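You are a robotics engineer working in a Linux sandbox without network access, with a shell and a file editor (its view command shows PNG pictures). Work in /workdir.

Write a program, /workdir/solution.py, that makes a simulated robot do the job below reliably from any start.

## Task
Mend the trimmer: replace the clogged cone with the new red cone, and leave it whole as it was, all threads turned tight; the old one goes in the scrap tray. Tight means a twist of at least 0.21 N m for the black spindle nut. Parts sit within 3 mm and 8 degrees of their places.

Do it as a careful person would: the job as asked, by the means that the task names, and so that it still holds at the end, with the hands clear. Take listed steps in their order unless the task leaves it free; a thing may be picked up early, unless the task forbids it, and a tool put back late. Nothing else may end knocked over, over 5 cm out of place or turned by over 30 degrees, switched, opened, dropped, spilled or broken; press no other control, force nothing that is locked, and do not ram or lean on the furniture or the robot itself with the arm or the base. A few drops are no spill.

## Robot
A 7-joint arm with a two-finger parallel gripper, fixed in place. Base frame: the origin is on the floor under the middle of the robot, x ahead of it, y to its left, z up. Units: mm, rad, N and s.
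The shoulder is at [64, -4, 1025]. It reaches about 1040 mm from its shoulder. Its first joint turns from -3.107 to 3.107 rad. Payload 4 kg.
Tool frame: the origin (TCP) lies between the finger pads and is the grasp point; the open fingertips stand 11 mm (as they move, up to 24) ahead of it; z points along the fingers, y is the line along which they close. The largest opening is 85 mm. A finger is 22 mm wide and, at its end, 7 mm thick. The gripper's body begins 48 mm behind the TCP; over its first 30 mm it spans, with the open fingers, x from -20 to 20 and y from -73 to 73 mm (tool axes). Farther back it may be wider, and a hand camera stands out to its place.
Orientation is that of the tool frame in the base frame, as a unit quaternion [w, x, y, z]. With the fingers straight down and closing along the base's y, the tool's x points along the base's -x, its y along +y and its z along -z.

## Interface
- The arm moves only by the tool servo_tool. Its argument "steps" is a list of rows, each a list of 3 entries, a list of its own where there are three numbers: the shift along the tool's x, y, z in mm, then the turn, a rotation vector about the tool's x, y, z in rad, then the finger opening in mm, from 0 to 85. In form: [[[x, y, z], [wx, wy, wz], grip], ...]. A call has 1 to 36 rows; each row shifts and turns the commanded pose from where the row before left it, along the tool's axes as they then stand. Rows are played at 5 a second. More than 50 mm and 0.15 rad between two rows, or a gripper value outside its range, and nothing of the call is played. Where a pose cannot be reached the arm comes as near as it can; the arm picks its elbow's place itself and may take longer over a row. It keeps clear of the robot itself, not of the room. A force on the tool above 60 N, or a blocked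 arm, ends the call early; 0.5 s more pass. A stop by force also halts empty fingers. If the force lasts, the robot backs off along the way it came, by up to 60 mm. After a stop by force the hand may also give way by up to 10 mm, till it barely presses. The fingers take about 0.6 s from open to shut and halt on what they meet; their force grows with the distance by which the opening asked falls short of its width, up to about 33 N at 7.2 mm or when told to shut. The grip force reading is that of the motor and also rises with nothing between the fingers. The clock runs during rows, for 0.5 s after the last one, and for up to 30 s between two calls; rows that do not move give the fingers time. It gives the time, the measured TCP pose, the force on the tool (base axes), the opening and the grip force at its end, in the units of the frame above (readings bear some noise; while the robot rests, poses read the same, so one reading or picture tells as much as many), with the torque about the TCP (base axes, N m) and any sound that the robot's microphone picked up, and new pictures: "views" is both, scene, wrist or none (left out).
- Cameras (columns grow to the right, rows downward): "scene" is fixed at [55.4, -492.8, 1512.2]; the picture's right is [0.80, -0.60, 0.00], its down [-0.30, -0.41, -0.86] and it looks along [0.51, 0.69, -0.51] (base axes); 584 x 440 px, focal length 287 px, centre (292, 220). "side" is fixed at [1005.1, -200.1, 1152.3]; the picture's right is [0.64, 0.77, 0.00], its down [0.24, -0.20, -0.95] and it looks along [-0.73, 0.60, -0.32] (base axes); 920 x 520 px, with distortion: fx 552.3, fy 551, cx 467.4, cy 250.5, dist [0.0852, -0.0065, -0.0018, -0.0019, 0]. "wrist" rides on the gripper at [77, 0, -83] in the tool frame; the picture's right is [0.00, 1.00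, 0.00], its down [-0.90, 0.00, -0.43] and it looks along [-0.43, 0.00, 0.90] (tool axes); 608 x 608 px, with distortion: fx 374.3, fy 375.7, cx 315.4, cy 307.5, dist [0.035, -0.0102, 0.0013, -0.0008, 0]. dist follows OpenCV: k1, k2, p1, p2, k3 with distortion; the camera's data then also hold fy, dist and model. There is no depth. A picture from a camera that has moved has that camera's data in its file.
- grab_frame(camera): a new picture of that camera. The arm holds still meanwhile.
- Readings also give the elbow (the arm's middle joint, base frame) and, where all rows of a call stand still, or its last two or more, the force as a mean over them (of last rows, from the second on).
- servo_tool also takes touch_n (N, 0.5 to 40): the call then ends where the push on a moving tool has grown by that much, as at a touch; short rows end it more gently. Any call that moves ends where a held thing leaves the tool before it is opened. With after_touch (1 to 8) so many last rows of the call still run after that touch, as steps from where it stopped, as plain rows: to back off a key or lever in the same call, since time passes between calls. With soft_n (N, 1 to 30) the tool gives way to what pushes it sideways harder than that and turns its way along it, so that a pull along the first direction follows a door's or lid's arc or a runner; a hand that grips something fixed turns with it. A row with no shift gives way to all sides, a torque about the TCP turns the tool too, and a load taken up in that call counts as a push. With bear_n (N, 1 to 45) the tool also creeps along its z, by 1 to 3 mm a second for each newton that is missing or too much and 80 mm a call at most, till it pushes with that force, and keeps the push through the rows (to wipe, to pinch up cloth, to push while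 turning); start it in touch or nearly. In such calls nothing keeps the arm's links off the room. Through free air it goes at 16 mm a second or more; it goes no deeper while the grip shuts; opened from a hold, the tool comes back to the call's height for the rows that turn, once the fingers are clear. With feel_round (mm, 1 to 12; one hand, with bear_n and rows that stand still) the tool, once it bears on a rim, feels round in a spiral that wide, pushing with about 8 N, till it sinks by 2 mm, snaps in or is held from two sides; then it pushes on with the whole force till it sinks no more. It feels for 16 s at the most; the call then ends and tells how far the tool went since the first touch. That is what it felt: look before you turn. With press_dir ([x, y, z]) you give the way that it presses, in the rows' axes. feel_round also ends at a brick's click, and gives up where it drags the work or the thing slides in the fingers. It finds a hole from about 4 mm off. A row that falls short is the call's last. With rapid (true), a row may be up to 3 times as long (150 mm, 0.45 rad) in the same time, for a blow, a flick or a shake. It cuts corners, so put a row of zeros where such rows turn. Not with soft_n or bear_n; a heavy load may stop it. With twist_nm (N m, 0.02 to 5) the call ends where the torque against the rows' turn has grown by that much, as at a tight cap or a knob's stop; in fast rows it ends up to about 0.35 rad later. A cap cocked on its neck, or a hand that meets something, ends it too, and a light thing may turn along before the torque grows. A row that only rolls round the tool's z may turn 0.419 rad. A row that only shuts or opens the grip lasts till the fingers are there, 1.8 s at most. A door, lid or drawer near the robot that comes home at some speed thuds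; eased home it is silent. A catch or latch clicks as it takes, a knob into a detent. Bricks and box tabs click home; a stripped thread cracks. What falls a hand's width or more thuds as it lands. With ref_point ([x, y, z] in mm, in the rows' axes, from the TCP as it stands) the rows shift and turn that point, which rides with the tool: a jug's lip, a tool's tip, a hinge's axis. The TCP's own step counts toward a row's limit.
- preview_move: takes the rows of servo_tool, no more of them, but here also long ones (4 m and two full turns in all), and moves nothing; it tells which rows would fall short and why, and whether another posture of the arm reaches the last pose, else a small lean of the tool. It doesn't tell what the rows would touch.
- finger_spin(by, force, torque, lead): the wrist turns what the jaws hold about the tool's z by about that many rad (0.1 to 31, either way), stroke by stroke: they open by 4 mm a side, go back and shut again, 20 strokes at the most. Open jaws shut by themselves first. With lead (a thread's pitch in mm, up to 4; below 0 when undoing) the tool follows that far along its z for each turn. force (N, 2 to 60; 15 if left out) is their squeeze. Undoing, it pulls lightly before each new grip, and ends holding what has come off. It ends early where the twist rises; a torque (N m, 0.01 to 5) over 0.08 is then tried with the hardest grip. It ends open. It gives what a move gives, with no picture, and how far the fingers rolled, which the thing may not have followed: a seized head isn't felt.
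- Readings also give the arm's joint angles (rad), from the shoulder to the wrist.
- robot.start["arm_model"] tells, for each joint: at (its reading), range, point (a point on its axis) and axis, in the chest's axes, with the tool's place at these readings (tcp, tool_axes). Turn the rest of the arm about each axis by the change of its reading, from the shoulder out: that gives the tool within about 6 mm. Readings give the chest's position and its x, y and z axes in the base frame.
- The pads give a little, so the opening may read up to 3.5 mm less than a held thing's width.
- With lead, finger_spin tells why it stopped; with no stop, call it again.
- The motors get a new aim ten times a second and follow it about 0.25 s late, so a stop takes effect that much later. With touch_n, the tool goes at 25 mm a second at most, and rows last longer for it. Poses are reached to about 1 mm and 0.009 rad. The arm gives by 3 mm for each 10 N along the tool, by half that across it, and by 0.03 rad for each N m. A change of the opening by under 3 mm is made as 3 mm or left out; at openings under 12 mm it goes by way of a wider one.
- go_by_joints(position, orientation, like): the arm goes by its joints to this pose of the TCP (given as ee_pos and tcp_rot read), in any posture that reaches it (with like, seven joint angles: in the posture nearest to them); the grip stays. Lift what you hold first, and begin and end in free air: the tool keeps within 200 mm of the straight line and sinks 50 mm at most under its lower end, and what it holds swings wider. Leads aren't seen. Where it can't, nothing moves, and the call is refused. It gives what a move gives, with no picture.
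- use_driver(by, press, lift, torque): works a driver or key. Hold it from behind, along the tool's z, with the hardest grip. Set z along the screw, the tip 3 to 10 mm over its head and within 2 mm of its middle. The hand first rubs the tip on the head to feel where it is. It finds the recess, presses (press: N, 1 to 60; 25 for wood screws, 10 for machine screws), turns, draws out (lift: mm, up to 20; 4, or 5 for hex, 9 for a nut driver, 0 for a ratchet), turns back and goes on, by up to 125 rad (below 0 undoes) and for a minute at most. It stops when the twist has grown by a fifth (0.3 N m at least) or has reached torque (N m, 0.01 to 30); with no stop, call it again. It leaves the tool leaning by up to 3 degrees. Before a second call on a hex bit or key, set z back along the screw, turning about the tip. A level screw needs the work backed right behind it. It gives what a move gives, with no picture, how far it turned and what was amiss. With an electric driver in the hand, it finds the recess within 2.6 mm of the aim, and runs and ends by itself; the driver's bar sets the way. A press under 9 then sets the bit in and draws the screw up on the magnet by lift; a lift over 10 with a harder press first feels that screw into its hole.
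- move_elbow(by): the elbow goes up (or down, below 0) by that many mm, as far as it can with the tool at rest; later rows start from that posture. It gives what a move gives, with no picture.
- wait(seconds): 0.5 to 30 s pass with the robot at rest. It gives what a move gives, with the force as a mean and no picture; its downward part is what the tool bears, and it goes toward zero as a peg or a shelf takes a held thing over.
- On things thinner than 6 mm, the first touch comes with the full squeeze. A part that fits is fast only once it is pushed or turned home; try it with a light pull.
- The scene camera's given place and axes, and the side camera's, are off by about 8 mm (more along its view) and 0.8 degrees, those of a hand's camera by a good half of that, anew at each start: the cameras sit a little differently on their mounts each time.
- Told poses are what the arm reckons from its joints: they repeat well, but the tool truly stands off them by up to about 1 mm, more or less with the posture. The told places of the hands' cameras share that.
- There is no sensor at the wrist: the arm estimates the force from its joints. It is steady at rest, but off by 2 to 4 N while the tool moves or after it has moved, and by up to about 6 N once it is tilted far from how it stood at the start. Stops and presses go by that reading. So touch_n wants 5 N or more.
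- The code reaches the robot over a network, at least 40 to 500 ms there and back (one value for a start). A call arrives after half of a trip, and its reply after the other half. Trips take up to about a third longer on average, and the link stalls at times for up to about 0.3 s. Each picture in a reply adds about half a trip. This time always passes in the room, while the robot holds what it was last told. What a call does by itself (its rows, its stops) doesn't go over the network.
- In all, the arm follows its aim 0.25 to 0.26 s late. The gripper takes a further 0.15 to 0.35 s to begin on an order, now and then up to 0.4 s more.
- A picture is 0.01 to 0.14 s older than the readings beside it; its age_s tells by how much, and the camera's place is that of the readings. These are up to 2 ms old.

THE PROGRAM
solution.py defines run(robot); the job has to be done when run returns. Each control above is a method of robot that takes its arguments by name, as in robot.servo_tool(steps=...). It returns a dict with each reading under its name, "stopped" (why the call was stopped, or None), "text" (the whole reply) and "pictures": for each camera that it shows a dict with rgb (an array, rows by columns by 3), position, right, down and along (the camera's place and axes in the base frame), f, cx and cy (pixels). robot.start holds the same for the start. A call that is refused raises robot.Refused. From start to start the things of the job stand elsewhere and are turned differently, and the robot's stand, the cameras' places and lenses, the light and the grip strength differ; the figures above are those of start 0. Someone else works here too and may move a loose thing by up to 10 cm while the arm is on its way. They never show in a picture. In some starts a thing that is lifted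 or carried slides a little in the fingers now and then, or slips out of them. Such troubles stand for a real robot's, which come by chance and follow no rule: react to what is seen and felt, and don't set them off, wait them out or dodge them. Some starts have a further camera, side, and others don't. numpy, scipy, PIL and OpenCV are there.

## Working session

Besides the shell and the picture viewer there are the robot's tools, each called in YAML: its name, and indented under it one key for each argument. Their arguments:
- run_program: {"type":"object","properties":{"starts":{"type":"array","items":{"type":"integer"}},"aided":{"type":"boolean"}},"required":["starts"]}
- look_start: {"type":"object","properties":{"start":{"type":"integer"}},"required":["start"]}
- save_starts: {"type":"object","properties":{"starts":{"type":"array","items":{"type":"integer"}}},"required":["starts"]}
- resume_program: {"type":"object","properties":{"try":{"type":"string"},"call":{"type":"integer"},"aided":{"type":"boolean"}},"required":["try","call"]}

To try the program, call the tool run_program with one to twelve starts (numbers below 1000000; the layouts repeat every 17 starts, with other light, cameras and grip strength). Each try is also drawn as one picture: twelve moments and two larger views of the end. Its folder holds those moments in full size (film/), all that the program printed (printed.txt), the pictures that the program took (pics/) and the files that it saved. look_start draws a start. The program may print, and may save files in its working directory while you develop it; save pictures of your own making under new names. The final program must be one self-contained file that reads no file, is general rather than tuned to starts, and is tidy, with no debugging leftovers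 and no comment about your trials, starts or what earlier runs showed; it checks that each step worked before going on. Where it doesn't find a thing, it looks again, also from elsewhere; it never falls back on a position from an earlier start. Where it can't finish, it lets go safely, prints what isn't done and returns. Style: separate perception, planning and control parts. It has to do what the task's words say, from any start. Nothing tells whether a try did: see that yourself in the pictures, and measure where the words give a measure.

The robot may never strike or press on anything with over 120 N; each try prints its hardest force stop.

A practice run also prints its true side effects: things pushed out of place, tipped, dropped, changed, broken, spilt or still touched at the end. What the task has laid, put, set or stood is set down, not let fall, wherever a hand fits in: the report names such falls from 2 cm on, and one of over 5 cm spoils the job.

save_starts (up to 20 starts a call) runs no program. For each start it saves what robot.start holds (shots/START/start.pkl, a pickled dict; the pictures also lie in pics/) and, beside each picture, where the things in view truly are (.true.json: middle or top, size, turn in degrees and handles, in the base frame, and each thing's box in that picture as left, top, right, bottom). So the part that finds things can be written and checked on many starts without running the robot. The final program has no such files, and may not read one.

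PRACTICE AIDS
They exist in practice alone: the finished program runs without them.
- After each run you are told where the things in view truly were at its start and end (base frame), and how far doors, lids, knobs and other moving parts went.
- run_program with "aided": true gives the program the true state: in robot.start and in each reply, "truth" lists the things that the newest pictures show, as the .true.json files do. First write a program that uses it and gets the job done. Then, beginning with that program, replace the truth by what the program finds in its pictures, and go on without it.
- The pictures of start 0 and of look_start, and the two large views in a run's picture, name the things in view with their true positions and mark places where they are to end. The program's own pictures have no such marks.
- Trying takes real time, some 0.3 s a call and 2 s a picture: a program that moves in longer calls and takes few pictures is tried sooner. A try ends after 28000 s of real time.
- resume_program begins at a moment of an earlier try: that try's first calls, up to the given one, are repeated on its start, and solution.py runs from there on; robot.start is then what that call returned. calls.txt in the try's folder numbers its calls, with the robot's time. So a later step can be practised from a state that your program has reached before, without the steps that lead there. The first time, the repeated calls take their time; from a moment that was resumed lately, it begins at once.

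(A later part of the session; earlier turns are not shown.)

```bash
cd /workdir && cat src/a_head.py src/d_ctrl.py
```

```text
"""Replace the clogged cone of the bench trimmer with the new red one.

The nut and the flange come off the spindle and wait on the trimmer's plate,
the clogged cone goes in the scrap tray, and the red cone, the flange and the
nut go back on. Lengths are in mm and angles in rad, in the robot's base frame.
"""
from contextlib import suppress
from dataclasses import dataclass, replace
from enum import Enum, auto
from functools import cache, partial
from itertools import product

import cv2
import numpy as np
from scipy.optimize import least_squares
from scipy.spatial.transform import Rotation

UP = np.array([0.0, 0.0, 1.0])

# The furniture of the job; heights count from the bench top.
NOMINAL_BENCH_Z = 740.0
BODY_HALF_WIDTH = 66.0
PLATE_RADIUS = 61.4
PLATE_HEIGHT = 80.0
SPINDLE_HEIGHT = 141.0
THREAD_START = 136.0
THREAD_PITCH = 1.25
TRAY_SIZE = np.array([110.0, 90.0])
TRAY_WALL = 3.0
TRAY_FLOOR = 4.0
TRAY_RIM = 25.0


@dataclass(frozen=True)
class Part:
    """A round part that threads onto the spindle."""
    name: str
    height: float
    foot_radius: float
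    top_radius: float
    bore_radius: float
    seat: float      # height of its foot on the assembled trimmer
    grip: float      # height of the TCP over its foot in an upright grasp
    colour: str

    def flipped(self):
        return replace(self, foot_radius=self.top_radius, top_radius=self.foot_radius)

    def radius_at(self, height):
        return self.foot_radius + (self.top_radius - self.foot_radius) * height / self.height


NUT = Part("spindle nut", 16.0, 14.4, 14.4, 4.25, 129.0, 26.5, "black")
FLANGE = Part("flange", 9.0, 12.5, 12.5, 4.8, 120.0, 25.0, "steel")
OLD_CONE = Part("clogged cone", 36.0, 14.0, 10.1, 4.35, 84.0, 30.0, "beige")
NEW_CONE = Part("red cone", 36.0, 14.0, 10.1, 4.35, 84.0, 30.0, "red")
CONES = (OLD_CONE, NEW_CONE)
LOOSE_SUPPORTS = ("plate", "tray", "bench")


@dataclass(frozen=True, eq=False)
class Spot:
    """Where a part is: the middle of its foot, its axis, and what it rests on."""
    foot: np.ndarray
    axis: np.ndarray
    support: str

    @property
    def upright(self):
        return self.axis[2] > 0.9

    @property
    def lying(self):
        return abs(self.axis[2]) < 0.9

    def middle(self, part):
        return self.foot + self.axis * part.height / 2


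@dataclass(eq=False)
class Tray:
    centre: np.ndarray
    heading: float   # of its long side

    def holds(self, xy):
        offset = turned(np.asarray(xy)[:2] - self.centre, -self.heading)
        return bool(np.all(np.abs(offset) < TRAY_SIZE / 2 - 5))


@dataclass(eq=False)
class Site:
    """The trimmer and the tray as last measured."""
    spindle: np.ndarray
    bench_z: float = NOMINAL_BENCH_Z
    heading: float = 0.0
    tray: Tray = None

    def support_at(self, xy):
        """The name of the surface that a loose thing would rest on there."""
        offset = np.asarray(xy)[:2] - self.spindle
        if np.linalg.norm(offset) < 12:
            return "spindle"
        if np.abs(turned(offset, -self.heading)).max() < BODY_HALF_WIDTH:
            return "plate"
        return "tray" if self.tray and self.tray.holds(xy) else "bench"

    def level(self, support, part):
        heights = {"spindle": part.seat, "plate": PLATE_HEIGHT, "tray": TRAY_FLOOR, "bench": 0.0}
        return self.bench_z + heights[support]


def wrap(angle):
    return (angle + np.pi) % (2 * np.pi) - np.pi


def direction(angle):
    return np.stack([np.cos(angle), np.sin(angle)], axis=-1)


def bearing(vector):
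    return float(np.arctan2(vector[1], vector[0]))


def turned(xy, angle):
    cos, sin = np.cos(angle), np.sin(angle)
    return xy @ np.array([[cos, sin], [-sin, cos]])


def at_height(xy, z):
    xy = np.asarray(xy, float)[..., :2]
    return np.concatenate([xy, np.full(xy.shape[:-1] + (1,), float(z))], axis=-1)


def apart(a, b):
    """Distance between two points as seen from above."""
    return float(np.linalg.norm(np.asarray(a)[:2] - np.asarray(b)[:2]))


# =============================================================================
# Control
# =============================================================================

ATTEMPTS = 20
TIGHT_TORQUE = 0.35       # N m; leaves a margin over the 0.21 that the job asks
SLIDE = 22.0              # how far a part may have slid down in the fingers
SEATED = 2.5              # how near its seat a part counts as on it


class Mishap(Exception):
    """A step went wrong in a way that another attempt can mend."""


class Failure(Exception):
    """The job can't be finished."""


class Arm:
    """The robot's controls in terms of poses. Rows count from the commanded pose, `aim`."""

    def __init__(self, robot):
        self.robot = robot
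        self.opening = FULL_OPENING
        self.read(robot.start, new_aim=True)

    def read(self, reply, new_aim=False):
        w, x, y, z = reply["tcp_rot"]
        self.axes = Rotation.from_quat([x, y, z, w]).as_matrix()
        self.position = np.array(reply["ee_pos"], float)
        self.swivel, self.roll = reply["joint angles"][2], reply["joint angles"][6]
        self.width = reply["grip_width"]
        self.squeeze = reply["finger_force"]
        self.stopped = reply.get("stopped")
        if new_aim or self.stopped:
            self.aim, self.aim_axes = self.position, self.axes

    @property
    def pose(self):
        """The commanded pose."""
        x_axis = self.aim_axes[:, 0]
        return Pose(self.aim, bearing(x_axis), float(np.arcsin(x_axis[2])))

    def move(self, goal, swing=0.0, step=40.0, touch=None):
        """Go straight to a pose, `step` mm a row; true if nothing stopped the move.

        `swing` is how far the arm turns about its base on the way. It decides which
        way round the tool turns, so that the last joint stays within its range.
        """
        start = self.pose
        turn = wrap(goal.heading - start.heading)
        if abs(turn) > 0.05:
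            turn = wrap(self.roll + turn - swing) - self.roll + swing
        shift, tip = goal.position - start.position, goal.lean - start.lean
        skew = Rotation.from_matrix(start.axes.T @ self.aim_axes).as_rotvec()
        count = int(max(np.linalg.norm(shift) / step, (np.hypot(turn, tip) + np.linalg.norm(skew)) / 0.14)) + 1
        rows, axes = [], self.aim_axes
        for share in np.arange(1, count + 1) / count:
            following = (Pose(goal.position, start.heading + share * turn, start.lean + share * tip).axes
                         @ Rotation.from_rotvec((1 - share) * skew).as_matrix())
            rows.append([(axes.T @ shift / count).tolist(),
                         Rotation.from_matrix(axes.T @ following).as_rotvec().tolist(), self.opening])
            axes = following
        options = {"touch_n": touch} if touch else {}
        for first in range(0, count, 36):
            self.read(self.robot.servo_tool(steps=rows[first:first + 36], **options))
            if self.stopped:
                return False
        miss = self.position - goal.position
        if np.linalg.norm(miss) > 3:
            self.aim, self.aim_axes = self.position, self.axes
            return False
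        # Leaning on the readings keeps the reckoned aim from drifting.
        drift = Rotation.from_matrix(axes.T @ self.axes).as_rotvec()
        self.aim = goal.position + 0.4 * miss
        self.aim_axes = axes @ Rotation.from_rotvec(0.4 * drift).as_matrix()
        return True

    def take_posture(self, pose, azimuth):
        """Go to a pose with the elbow up, where the arm can."""
        x, y, z, w = Rotation.from_matrix(pose.axes).as_quat().tolist()
        like = [azimuth, 0.5, 0.0, 1.1, 0.0, 1.5, float(wrap(pose.heading - azimuth))]
        with suppress(self.robot.Refused):
            self.read(self.robot.go_by_joints(position=pose.position.tolist(), orientation=[w, x, y, z], like=like),
                      new_aim=True)

    def keep_elbow_up(self):
        if abs(self.swivel) > 0.3:
            with suppress(self.robot.Refused):
                self.read(self.robot.move_elbow(by=200), new_aim=True)

    def set_opening(self, opening):
        if opening != self.opening:
            self.opening = opening
            self.read(self.robot.servo_tool(steps=[[[0, 0, 0], [0, 0, 0], opening]]))

    def feel_for_hole(self):
        still = [[[0, 0, 0], [0, 0, 0], self.opening]] * 5
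        down = (-self.axes.T @ UP).tolist()
        self.read(self.robot.servo_tool(steps=still, bear_n=8, feel_round=4, press_dir=down), new_aim=True)

    def spin(self, turns, **options):
        """Turn the nut between the fingers, following its thread; negative turns undo it."""
        self.read(self.robot.finger_spin(by=2 * np.pi * turns, force=30, lead=float(np.sign(turns)) * THREAD_PITCH,
                                         **options), new_aim=True)
        self.opening = 0.0 if self.squeeze > 10 else float(self.width)

    def grips(self, part):
        return self.squeeze > 10 and 2 * part.top_radius - 4 < self.width < np.hypot(2 * part.foot_radius, part.height)

    def picture(self):
        return self.robot.grab_frame(camera="wrist")["pictures"]["wrist"]


class Job:
    def __init__(self, robot):
        self.robot = robot
        self.arm = Arm(robot)
        joints = robot.start["arm_model"]["point"]
        shoulder = np.asarray(robot.start["chest position"], float) + [joints[0][0], joints[0][1], joints[1][2]]
        self.site = Site(spindle=None)
        self.planner = Planner(shoulder, self.site)
        self.mount = AS_TOLD
        self.last_seen = {}
        self.spare_place = None
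        self.hold = None
        self.tight = False
        self.mishaps = 0

    # ---- Moving and looking --------------------------------------------------

    def look(self):
        return View(self.arm.picture(), self.mount)

    def try_move(self, pose, **options):
        swing = wrap(self.planner.azimuth(pose.position) - self.planner.azimuth(self.arm.aim))
        arrived = self.arm.move(pose, swing, **options)
        if self.hold and not self.arm.grips(self.hold.part):
            raise Mishap(f"the {self.hold.part.name} slipped out of the fingers")
        return arrived

    def move(self, pose, **options):
        if not (self.try_move(pose, **options) or self.try_move(pose, **options)):
            raise Mishap("the hand didn't get where it was going")

    def go_over(self, pose):
        for waypoint in self.planner.way_to(pose):
            self.move(waypoint)
        self.arm.keep_elbow_up()

    def descend(self, pose, height, touch):
        """Go down to `height` over a pose. Where something is in the way, later plans avoid that pose."""
        goal = pose.shifted(height * UP)
        if not self.try_move(goal, touch=touch):
            self.planner.blocked.append(pose)
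            raise Mishap("the hand met something on its way down")

    def rise(self):
        pose = self.arm.pose
        if pose.position[2] < self.site.bench_z + TRAVEL_HEIGHT - 3 or abs(pose.lean) > 0.05:
            for waypoint in reversed(self.planner.way_to(pose)):
                self.try_move(waypoint, step=25)
        self.arm.keep_elbow_up()

    def easy_roll(self):
        return float(np.clip(self.arm.roll, -1.6, 1.6))

    def look_at(self, xy):
        self.move(self.planner.lookout(xy, self.easy_roll()))
        return self.look()

    def search(self, near, find):
        """Look over `near`, then elsewhere, till `find(view, place, reach)` gives something."""
        self.arm.set_opening(FULL_OPENING)
        roll = (self.easy_roll(), 1.0, -1.0)[self.mishaps % 3]    # a fresh angle after each mishap
        for pose, place, reach in self.planner.search_route(near, roll):
            self.move(pose)
            view = self.look()
            found = find(view, place, reach)
            if found is not None:
                return found, view
        return None, None

    def locate(self, part):
        """The part's spot, and a view of it from above."""
        for _ in range(3):
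            near = self.last_seen[part]
            spot, view = self.search(near, lambda view, place, reach: find_part(view, part, self.site, place, reach))
            if spot is None:
                raise Failure(f"the {part.name} is nowhere in sight")
            self.planner.spots[part], self.last_seen[part] = spot, spot.middle(part)[:2]
            if apart(self.last_seen[part], near) < 25:
                break
        return spot, view

    def locate_spare(self):
        self.spare_place = self.locate(NEW_CONE)[0].foot[:2]

    def locate_tray(self):
        near = self.site.tray.centre if self.site.tray else self.site.spindle
        self.site.tray, _ = self.search(near, lambda view, place, reach: find_tray(view, self.site))
        if self.site.tray is None:
            raise Failure("the scrap tray is nowhere in sight")

    # ---- Measuring the site --------------------------------------------------

    def places_to_start(self):
        """Where the first pictures suggest the trimmer or the tray beside it, then the bench at large."""
        views = [View(picture) for picture in self.robot.start["pictures"].values()]
        trays = sorted((item for view in views for item in find_trays(view, self.site.bench_z)),
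                       key=lambda item: item[0])
        places = [tray.centre for misfit, tray in trays
                  if misfit < 1.0 and 250 < apart(tray.centre, self.planner.shoulder) < 950]
        return places[:3] + list(self.planner.shoulder[:2] + 450 * direction(np.array([0.0, 0.6, -0.6])))

    def set_out(self):
        """Find the trimmer, and measure it, the hand camera and what lies round about."""
        places = self.places_to_start()
        first = self.planner.lookout(places[0], 0.0, 340.0)
        self.arm.take_posture(first, self.planner.azimuth(first.position))
        for place, roll in product(places, (0.0, 1.6, -1.6)):
            self.move(self.planner.lookout(place, roll, 340.0))
            pictures = [self.arm.picture()]
            found = find_trimmer(pictures[0], self.site.bench_z)
            if found:
                self.move(self.planner.lookout(found[1], 1.6, 300.0))
                pictures.append(self.arm.picture())
                if self.measure_trimmer(*(find_trimmer(pictures[1], self.site.bench_z) or found), pictures):
                    return
        raise Failure("the trimmer is nowhere in sight")

    def measure_trimmer(self, mount, spindle, overviews):
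        site, planner, arm = self.site, self.planner, self.arm
        nut_top = NUT.seat + NUT.height
        inwards = spindle - 70 * direction(planner.azimuth(spindle))
        pictures = []
        for roll in (2.2, 0.75, -0.75, -2.2):
            for xy, height in ((inwards, TRAVEL_HEIGHT + 50), (spindle, TRAVEL_HEIGHT)):
                self.move(planner.lookout(xy, roll, height))
                pictures.append(arm.picture())
        fit = calibrate(pictures, mount, spindle, site.bench_z + nut_top)
        if fit is None:
            return False

        # The shut fingertips feel the height of the nut's top, which pictures alone leave open.
        touching = Pose(at_height(fit[1], site.bench_z + nut_top + FINGERTIP), planner.azimuth(spindle) - np.pi / 2)
        self.move(planner.above(touching))
        arm.set_opening(0.0)
        self.move(touching.shifted(10 * UP), touch=8)
        site.bench_z += self.lower(touching, step=1.0)
        self.move(arm.pose.shifted(6 * UP))
        arm.set_opening(GRASP_OPENING)
        pictures.append(arm.picture())
        self.rise()
        fit = calibrate(pictures, *fit, site.bench_z + nut_top)
        if fit is None:
            return False
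        self.mount, site.spindle = fit

        views = [View(picture, self.mount) for picture in overviews + pictures[:-1]]
        site.heading = body_heading(views, site)
        site.tray = next(filter(None, (find_tray(view, site) for view in views)), None)
        for part in (NUT, FLANGE, OLD_CONE):
            planner.spots[part] = Spot(at_height(site.spindle, site.level("spindle", part)), UP, "spindle")
            self.last_seen[part] = site.spindle
        spares = (find_standing(view, NEW_CONE, site, site.spindle, 380.0) for view in views[::2])
        spare = next(filter(None, spares), None)
        self.last_seen[NEW_CONE] = spare.foot[:2] if spare else site.spindle
        return True

    # ---- Picking -------------------------------------------------------------

    def confirm(self, part, spot):
        spot = find_in_place(self.look(), part, self.site, spot)
        if spot is None:
            raise Mishap(f"the {part.name} isn't where it was")
        return spot

    def pick(self, part, spot, view):
        if part is NUT and spot.support == "spindle":
            return self.unscrew(spot)
        loose = spot.support != "spindle"
        clutter = None
        if spot.support in ("bench", "tray"):
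            clutter = Clutter(view, spot.foot, self.site.bench_z, ignored=silhouette(view, part, spot))
        grasp = self.planner.grasp(part, spot, clutter)
        if grasp is None:
            raise Failure(f"the hand can't get at the {part.name}")
        pose = grasp.pose
        self.go_over(pose)
        self.arm.set_opening(grasp.opening)
        if loose:
            self.descend(pose, part.height + 8, touch=8)
            before, spot = spot, self.confirm(part, spot)
            pose = pose.shifted(spot.middle(part) - before.middle(part))
        self.descend(pose, 0.0, touch=6)
        if loose and not spot.lying:
            spot = self.confirm(part, spot)
        base = at_height(spot.middle(part), self.site.level(spot.support, part))
        if grasp.carry is Carry.RIGHTING:
            base = spot.foot
        base = self.arm.axes.T @ (base - self.arm.position) * [1, 0, 1]    # closing centres it between the fingers
        self.arm.set_opening(0.0)
        if not self.arm.grips(part):
            raise Mishap(f"the fingers missed the {part.name}")
        self.take(Hold(part, grasp, base, pose.axes.T @ spot.axis))

    def unscrew(self, spot):
        grasp = Grasp(Pose(spot.foot + NUT.grip * UP, self.planner.azimuth(spot.foot) - np.pi / 2))
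        self.go_over(grasp.pose)
        self.arm.set_opening(grasp.opening)
        self.descend(grasp.pose, 0.0, touch=8)
        self.tight = False
        for _ in range(6):
            self.arm.spin(-2, **({"torque": 1.0} if self.arm.stopped else {}))
            if self.arm.stopped and self.arm.grips(NUT):
                return self.take(Hold(NUT, grasp, NUT.grip * UP, -UP))
        raise Mishap("the nut didn't come off its thread")

    def take(self, hold):
        self.hold = hold
        del self.planner.spots[hold.part]
        self.rise()

    # ---- Placing -------------------------------------------------------------

    def lower(self, pose, step=2.0):
        """Go down till something bears the hand; gives the height over `pose` at which it did."""
        before = np.inf
        for _ in range(4):
            if self.try_move(self.arm.pose.at_z(pose.position[2] - 10), step=step, touch=6):
                raise Mishap("the hand met nothing where it should have")
            gap = self.arm.position[2] - pose.position[2]
            if gap < SEATED or abs(gap - before) < 1.5:
                break
            before = gap    # a touch this high counts only if it comes again
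            self.try_move(self.arm.pose.shifted(3 * UP))
        return gap

    def release(self):
        hold, self.hold = self.hold, None
        self.last_seen[hold.part] = self.arm.position[:2]
        self.arm.set_opening(hold.grasp.opening)
        self.rise()

    def settle(self, pose):
        """Lower the held part from just over a pose, and let go once it rests."""
        if self.lower(pose) > SLIDE:
            self.planner.blocked.append(pose)
            raise Mishap(f"the {self.hold.part.name} came down on something")
        self.release()

    def set_down(self, pose):
        if pose is None:
            raise Failure(f"the hand finds no room to set the {self.hold.part.name} down")
        self.go_over(pose)
        self.descend(pose, SLIDE + 6, touch=8)
        self.settle(pose)

    def park(self):
        self.set_down(self.planner.onto_plate(self.hold))

    def scrap(self):
        site, planner = self.site, self.planner
        self.move(planner.tray_lookout(), step=15)
        site.tray = find_tray(self.look(), site) or site.tray
        way = planner.into_tray(self.hold)
        if way is None:
            raise Failure("the hand can't get to the scrap tray")
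        beside, pose = way
        self.go_over(beside)
        self.descend(beside, 0.0, touch=8)
        if not self.try_move(pose.at_z(beside.position[2]), touch=8):
            raise Mishap("the hand met something on its way over the tray")
        if not over_tray_floor(self.look(), site, site.tray.centre):
            self.rise()
            site.tray = find_tray(self.look_at(site.tray.centre), site) or site.tray
            raise Mishap("the scrap tray isn't where it was")
        self.settle(pose)

    def lay_aside(self):
        clutter = Clutter(self.look_at(self.spare_place), self.spare_place, self.site.bench_z)
        self.set_down(self.planner.onto_bench(self.hold, clutter))

    def fit(self):
        """Thread the held part onto the spindle, down to where it rests."""
        part, site = self.hold.part, self.site
        rest = at_height(site.spindle, site.bench_z + (THREAD_START if part is NUT else part.seat))
        pose = self.planner.onto_spindle(self.hold, rest)
        if pose is None:
            raise Mishap(f"the hand can't bring the {part.name} over the spindle")
        self.go_over(pose)
        self.move(pose.shifted((site.bench_z + SPINDLE_HEIGHT + SLIDE - rest[2]) * UP))
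        gap = self.lower(pose)
        for _ in range(4):
            if gap < SEATED:
                break
            self.arm.feel_for_hole()
            before, gap = gap, self.arm.position[2] - pose.position[2]
            if before - gap < 1 and gap < SLIDE:
                break
        if gap > SLIDE:
            raise Mishap(f"the {part.name} didn't go onto the spindle")
        if part is NUT:
            self.tighten()
        else:
            self.release()

    def tighten(self):
        self.hold, self.last_seen[NUT] = None, self.site.spindle
        lowest = self.site.level("spindle", NUT) + NUT.grip
        for _ in range(6):
            if self.arm.position[2] < lowest - 1:    # the fingers keep off the flange
                self.move(self.arm.pose.at_z(lowest))
            self.arm.spin(2, torque=TIGHT_TORQUE)
            if self.arm.stopped:
                break
        self.tight = "torque" in (self.arm.stopped or "")
        self.arm.set_opening(GRASP_OPENING)
        self.rise()

    # ---- The job -------------------------------------------------------------

    def recover(self):
        """After a mishap: up into free air, with the part if it is still held."""
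        if self.hold and not self.arm.grips(self.hold.part):
            self.last_seen[self.hold.part] = self.arm.position[:2]
            self.hold = None
        if not self.hold and self.arm.opening == 0 and self.arm.width > 16:
            self.arm.set_opening(GRASP_OPENING)
        self.rise()

    def bring(self, part, arrived, place):
        """Look, pick and place till the part is seen at a spot that `arrived` accepts."""
        for _ in range(ATTEMPTS):
            try:
                if self.hold is None:
                    spot, view = self.locate(part)
                    if arrived(spot):
                        return
                    self.pick(part, spot, view)
                place()
            except Mishap as mishap:
                print(f"Trying again: {mishap}.")
                self.mishaps += 1
                with suppress(Mishap):
                    self.recover()
        raise Failure(f"the {part.name} couldn't be brought to its place")

    def take_off(self, part):
        self.bring(part, lambda spot: spot.support != "spindle", self.park)

    def throw_out(self, part):
        self.locate_tray()
        self.bring(part, lambda spot: spot.support == "tray", self.scrap)

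    def put_on(self, part):
        def arrived(spot):
            seated = spot.support == "spindle" and spot.foot[2] < self.site.level("spindle", part) + SEATED
            return seated and (self.tight or part is not NUT)

        def place():
            {Carry.STANDING: self.fit, Carry.RIGHTING: self.park}.get(self.hold.grasp.carry, self.lay_aside)()

        self.bring(part, arrived, place)

    def stand_clear(self):
        """Set down what is still held, and leave the open hand in free air."""
        for put_down in (self.park, self.park, self.lay_aside, self.lay_aside):
            with suppress(Mishap, Failure):
                self.recover()
                if self.hold:
                    put_down()
            if self.hold is None:
                self.arm.set_opening(FULL_OPENING)
                self.try_move(self.planner.lookout(self.arm.position, self.arm.roll, TRAVEL_HEIGHT + 60))
                return
        print(f"The {self.hold.part.name} is still in the hand: there was no safe place to let it go.")


def run(robot):
    job = Job(robot)
    steps = [("find the trimmer", job.set_out),
             ("find the red cone", job.locate_spare),
             ("take off the nut", partial(job.take_off, NUT)),
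             ("take off the flange", partial(job.take_off, FLANGE)),
             ("put the clogged cone in the scrap tray", partial(job.throw_out, OLD_CONE)),
             ("put on the red cone", partial(job.put_on, NEW_CONE)),
             ("put on the flange", partial(job.put_on, FLANGE)),
             ("screw the nut on tight", partial(job.put_on, NUT))]
    for index, (_, step) in enumerate(steps):
        try:
            step()
        except (Mishap, Failure, robot.Refused) as trouble:
            print(f"Stopped: {trouble}. Not done: {'; '.join(name for name, _ in steps[index:])}.")
            break
    else:
        print("Done: the red cone is fitted, the nut is tight and the clogged cone is in the tray.")
    job.stand_clear()
```

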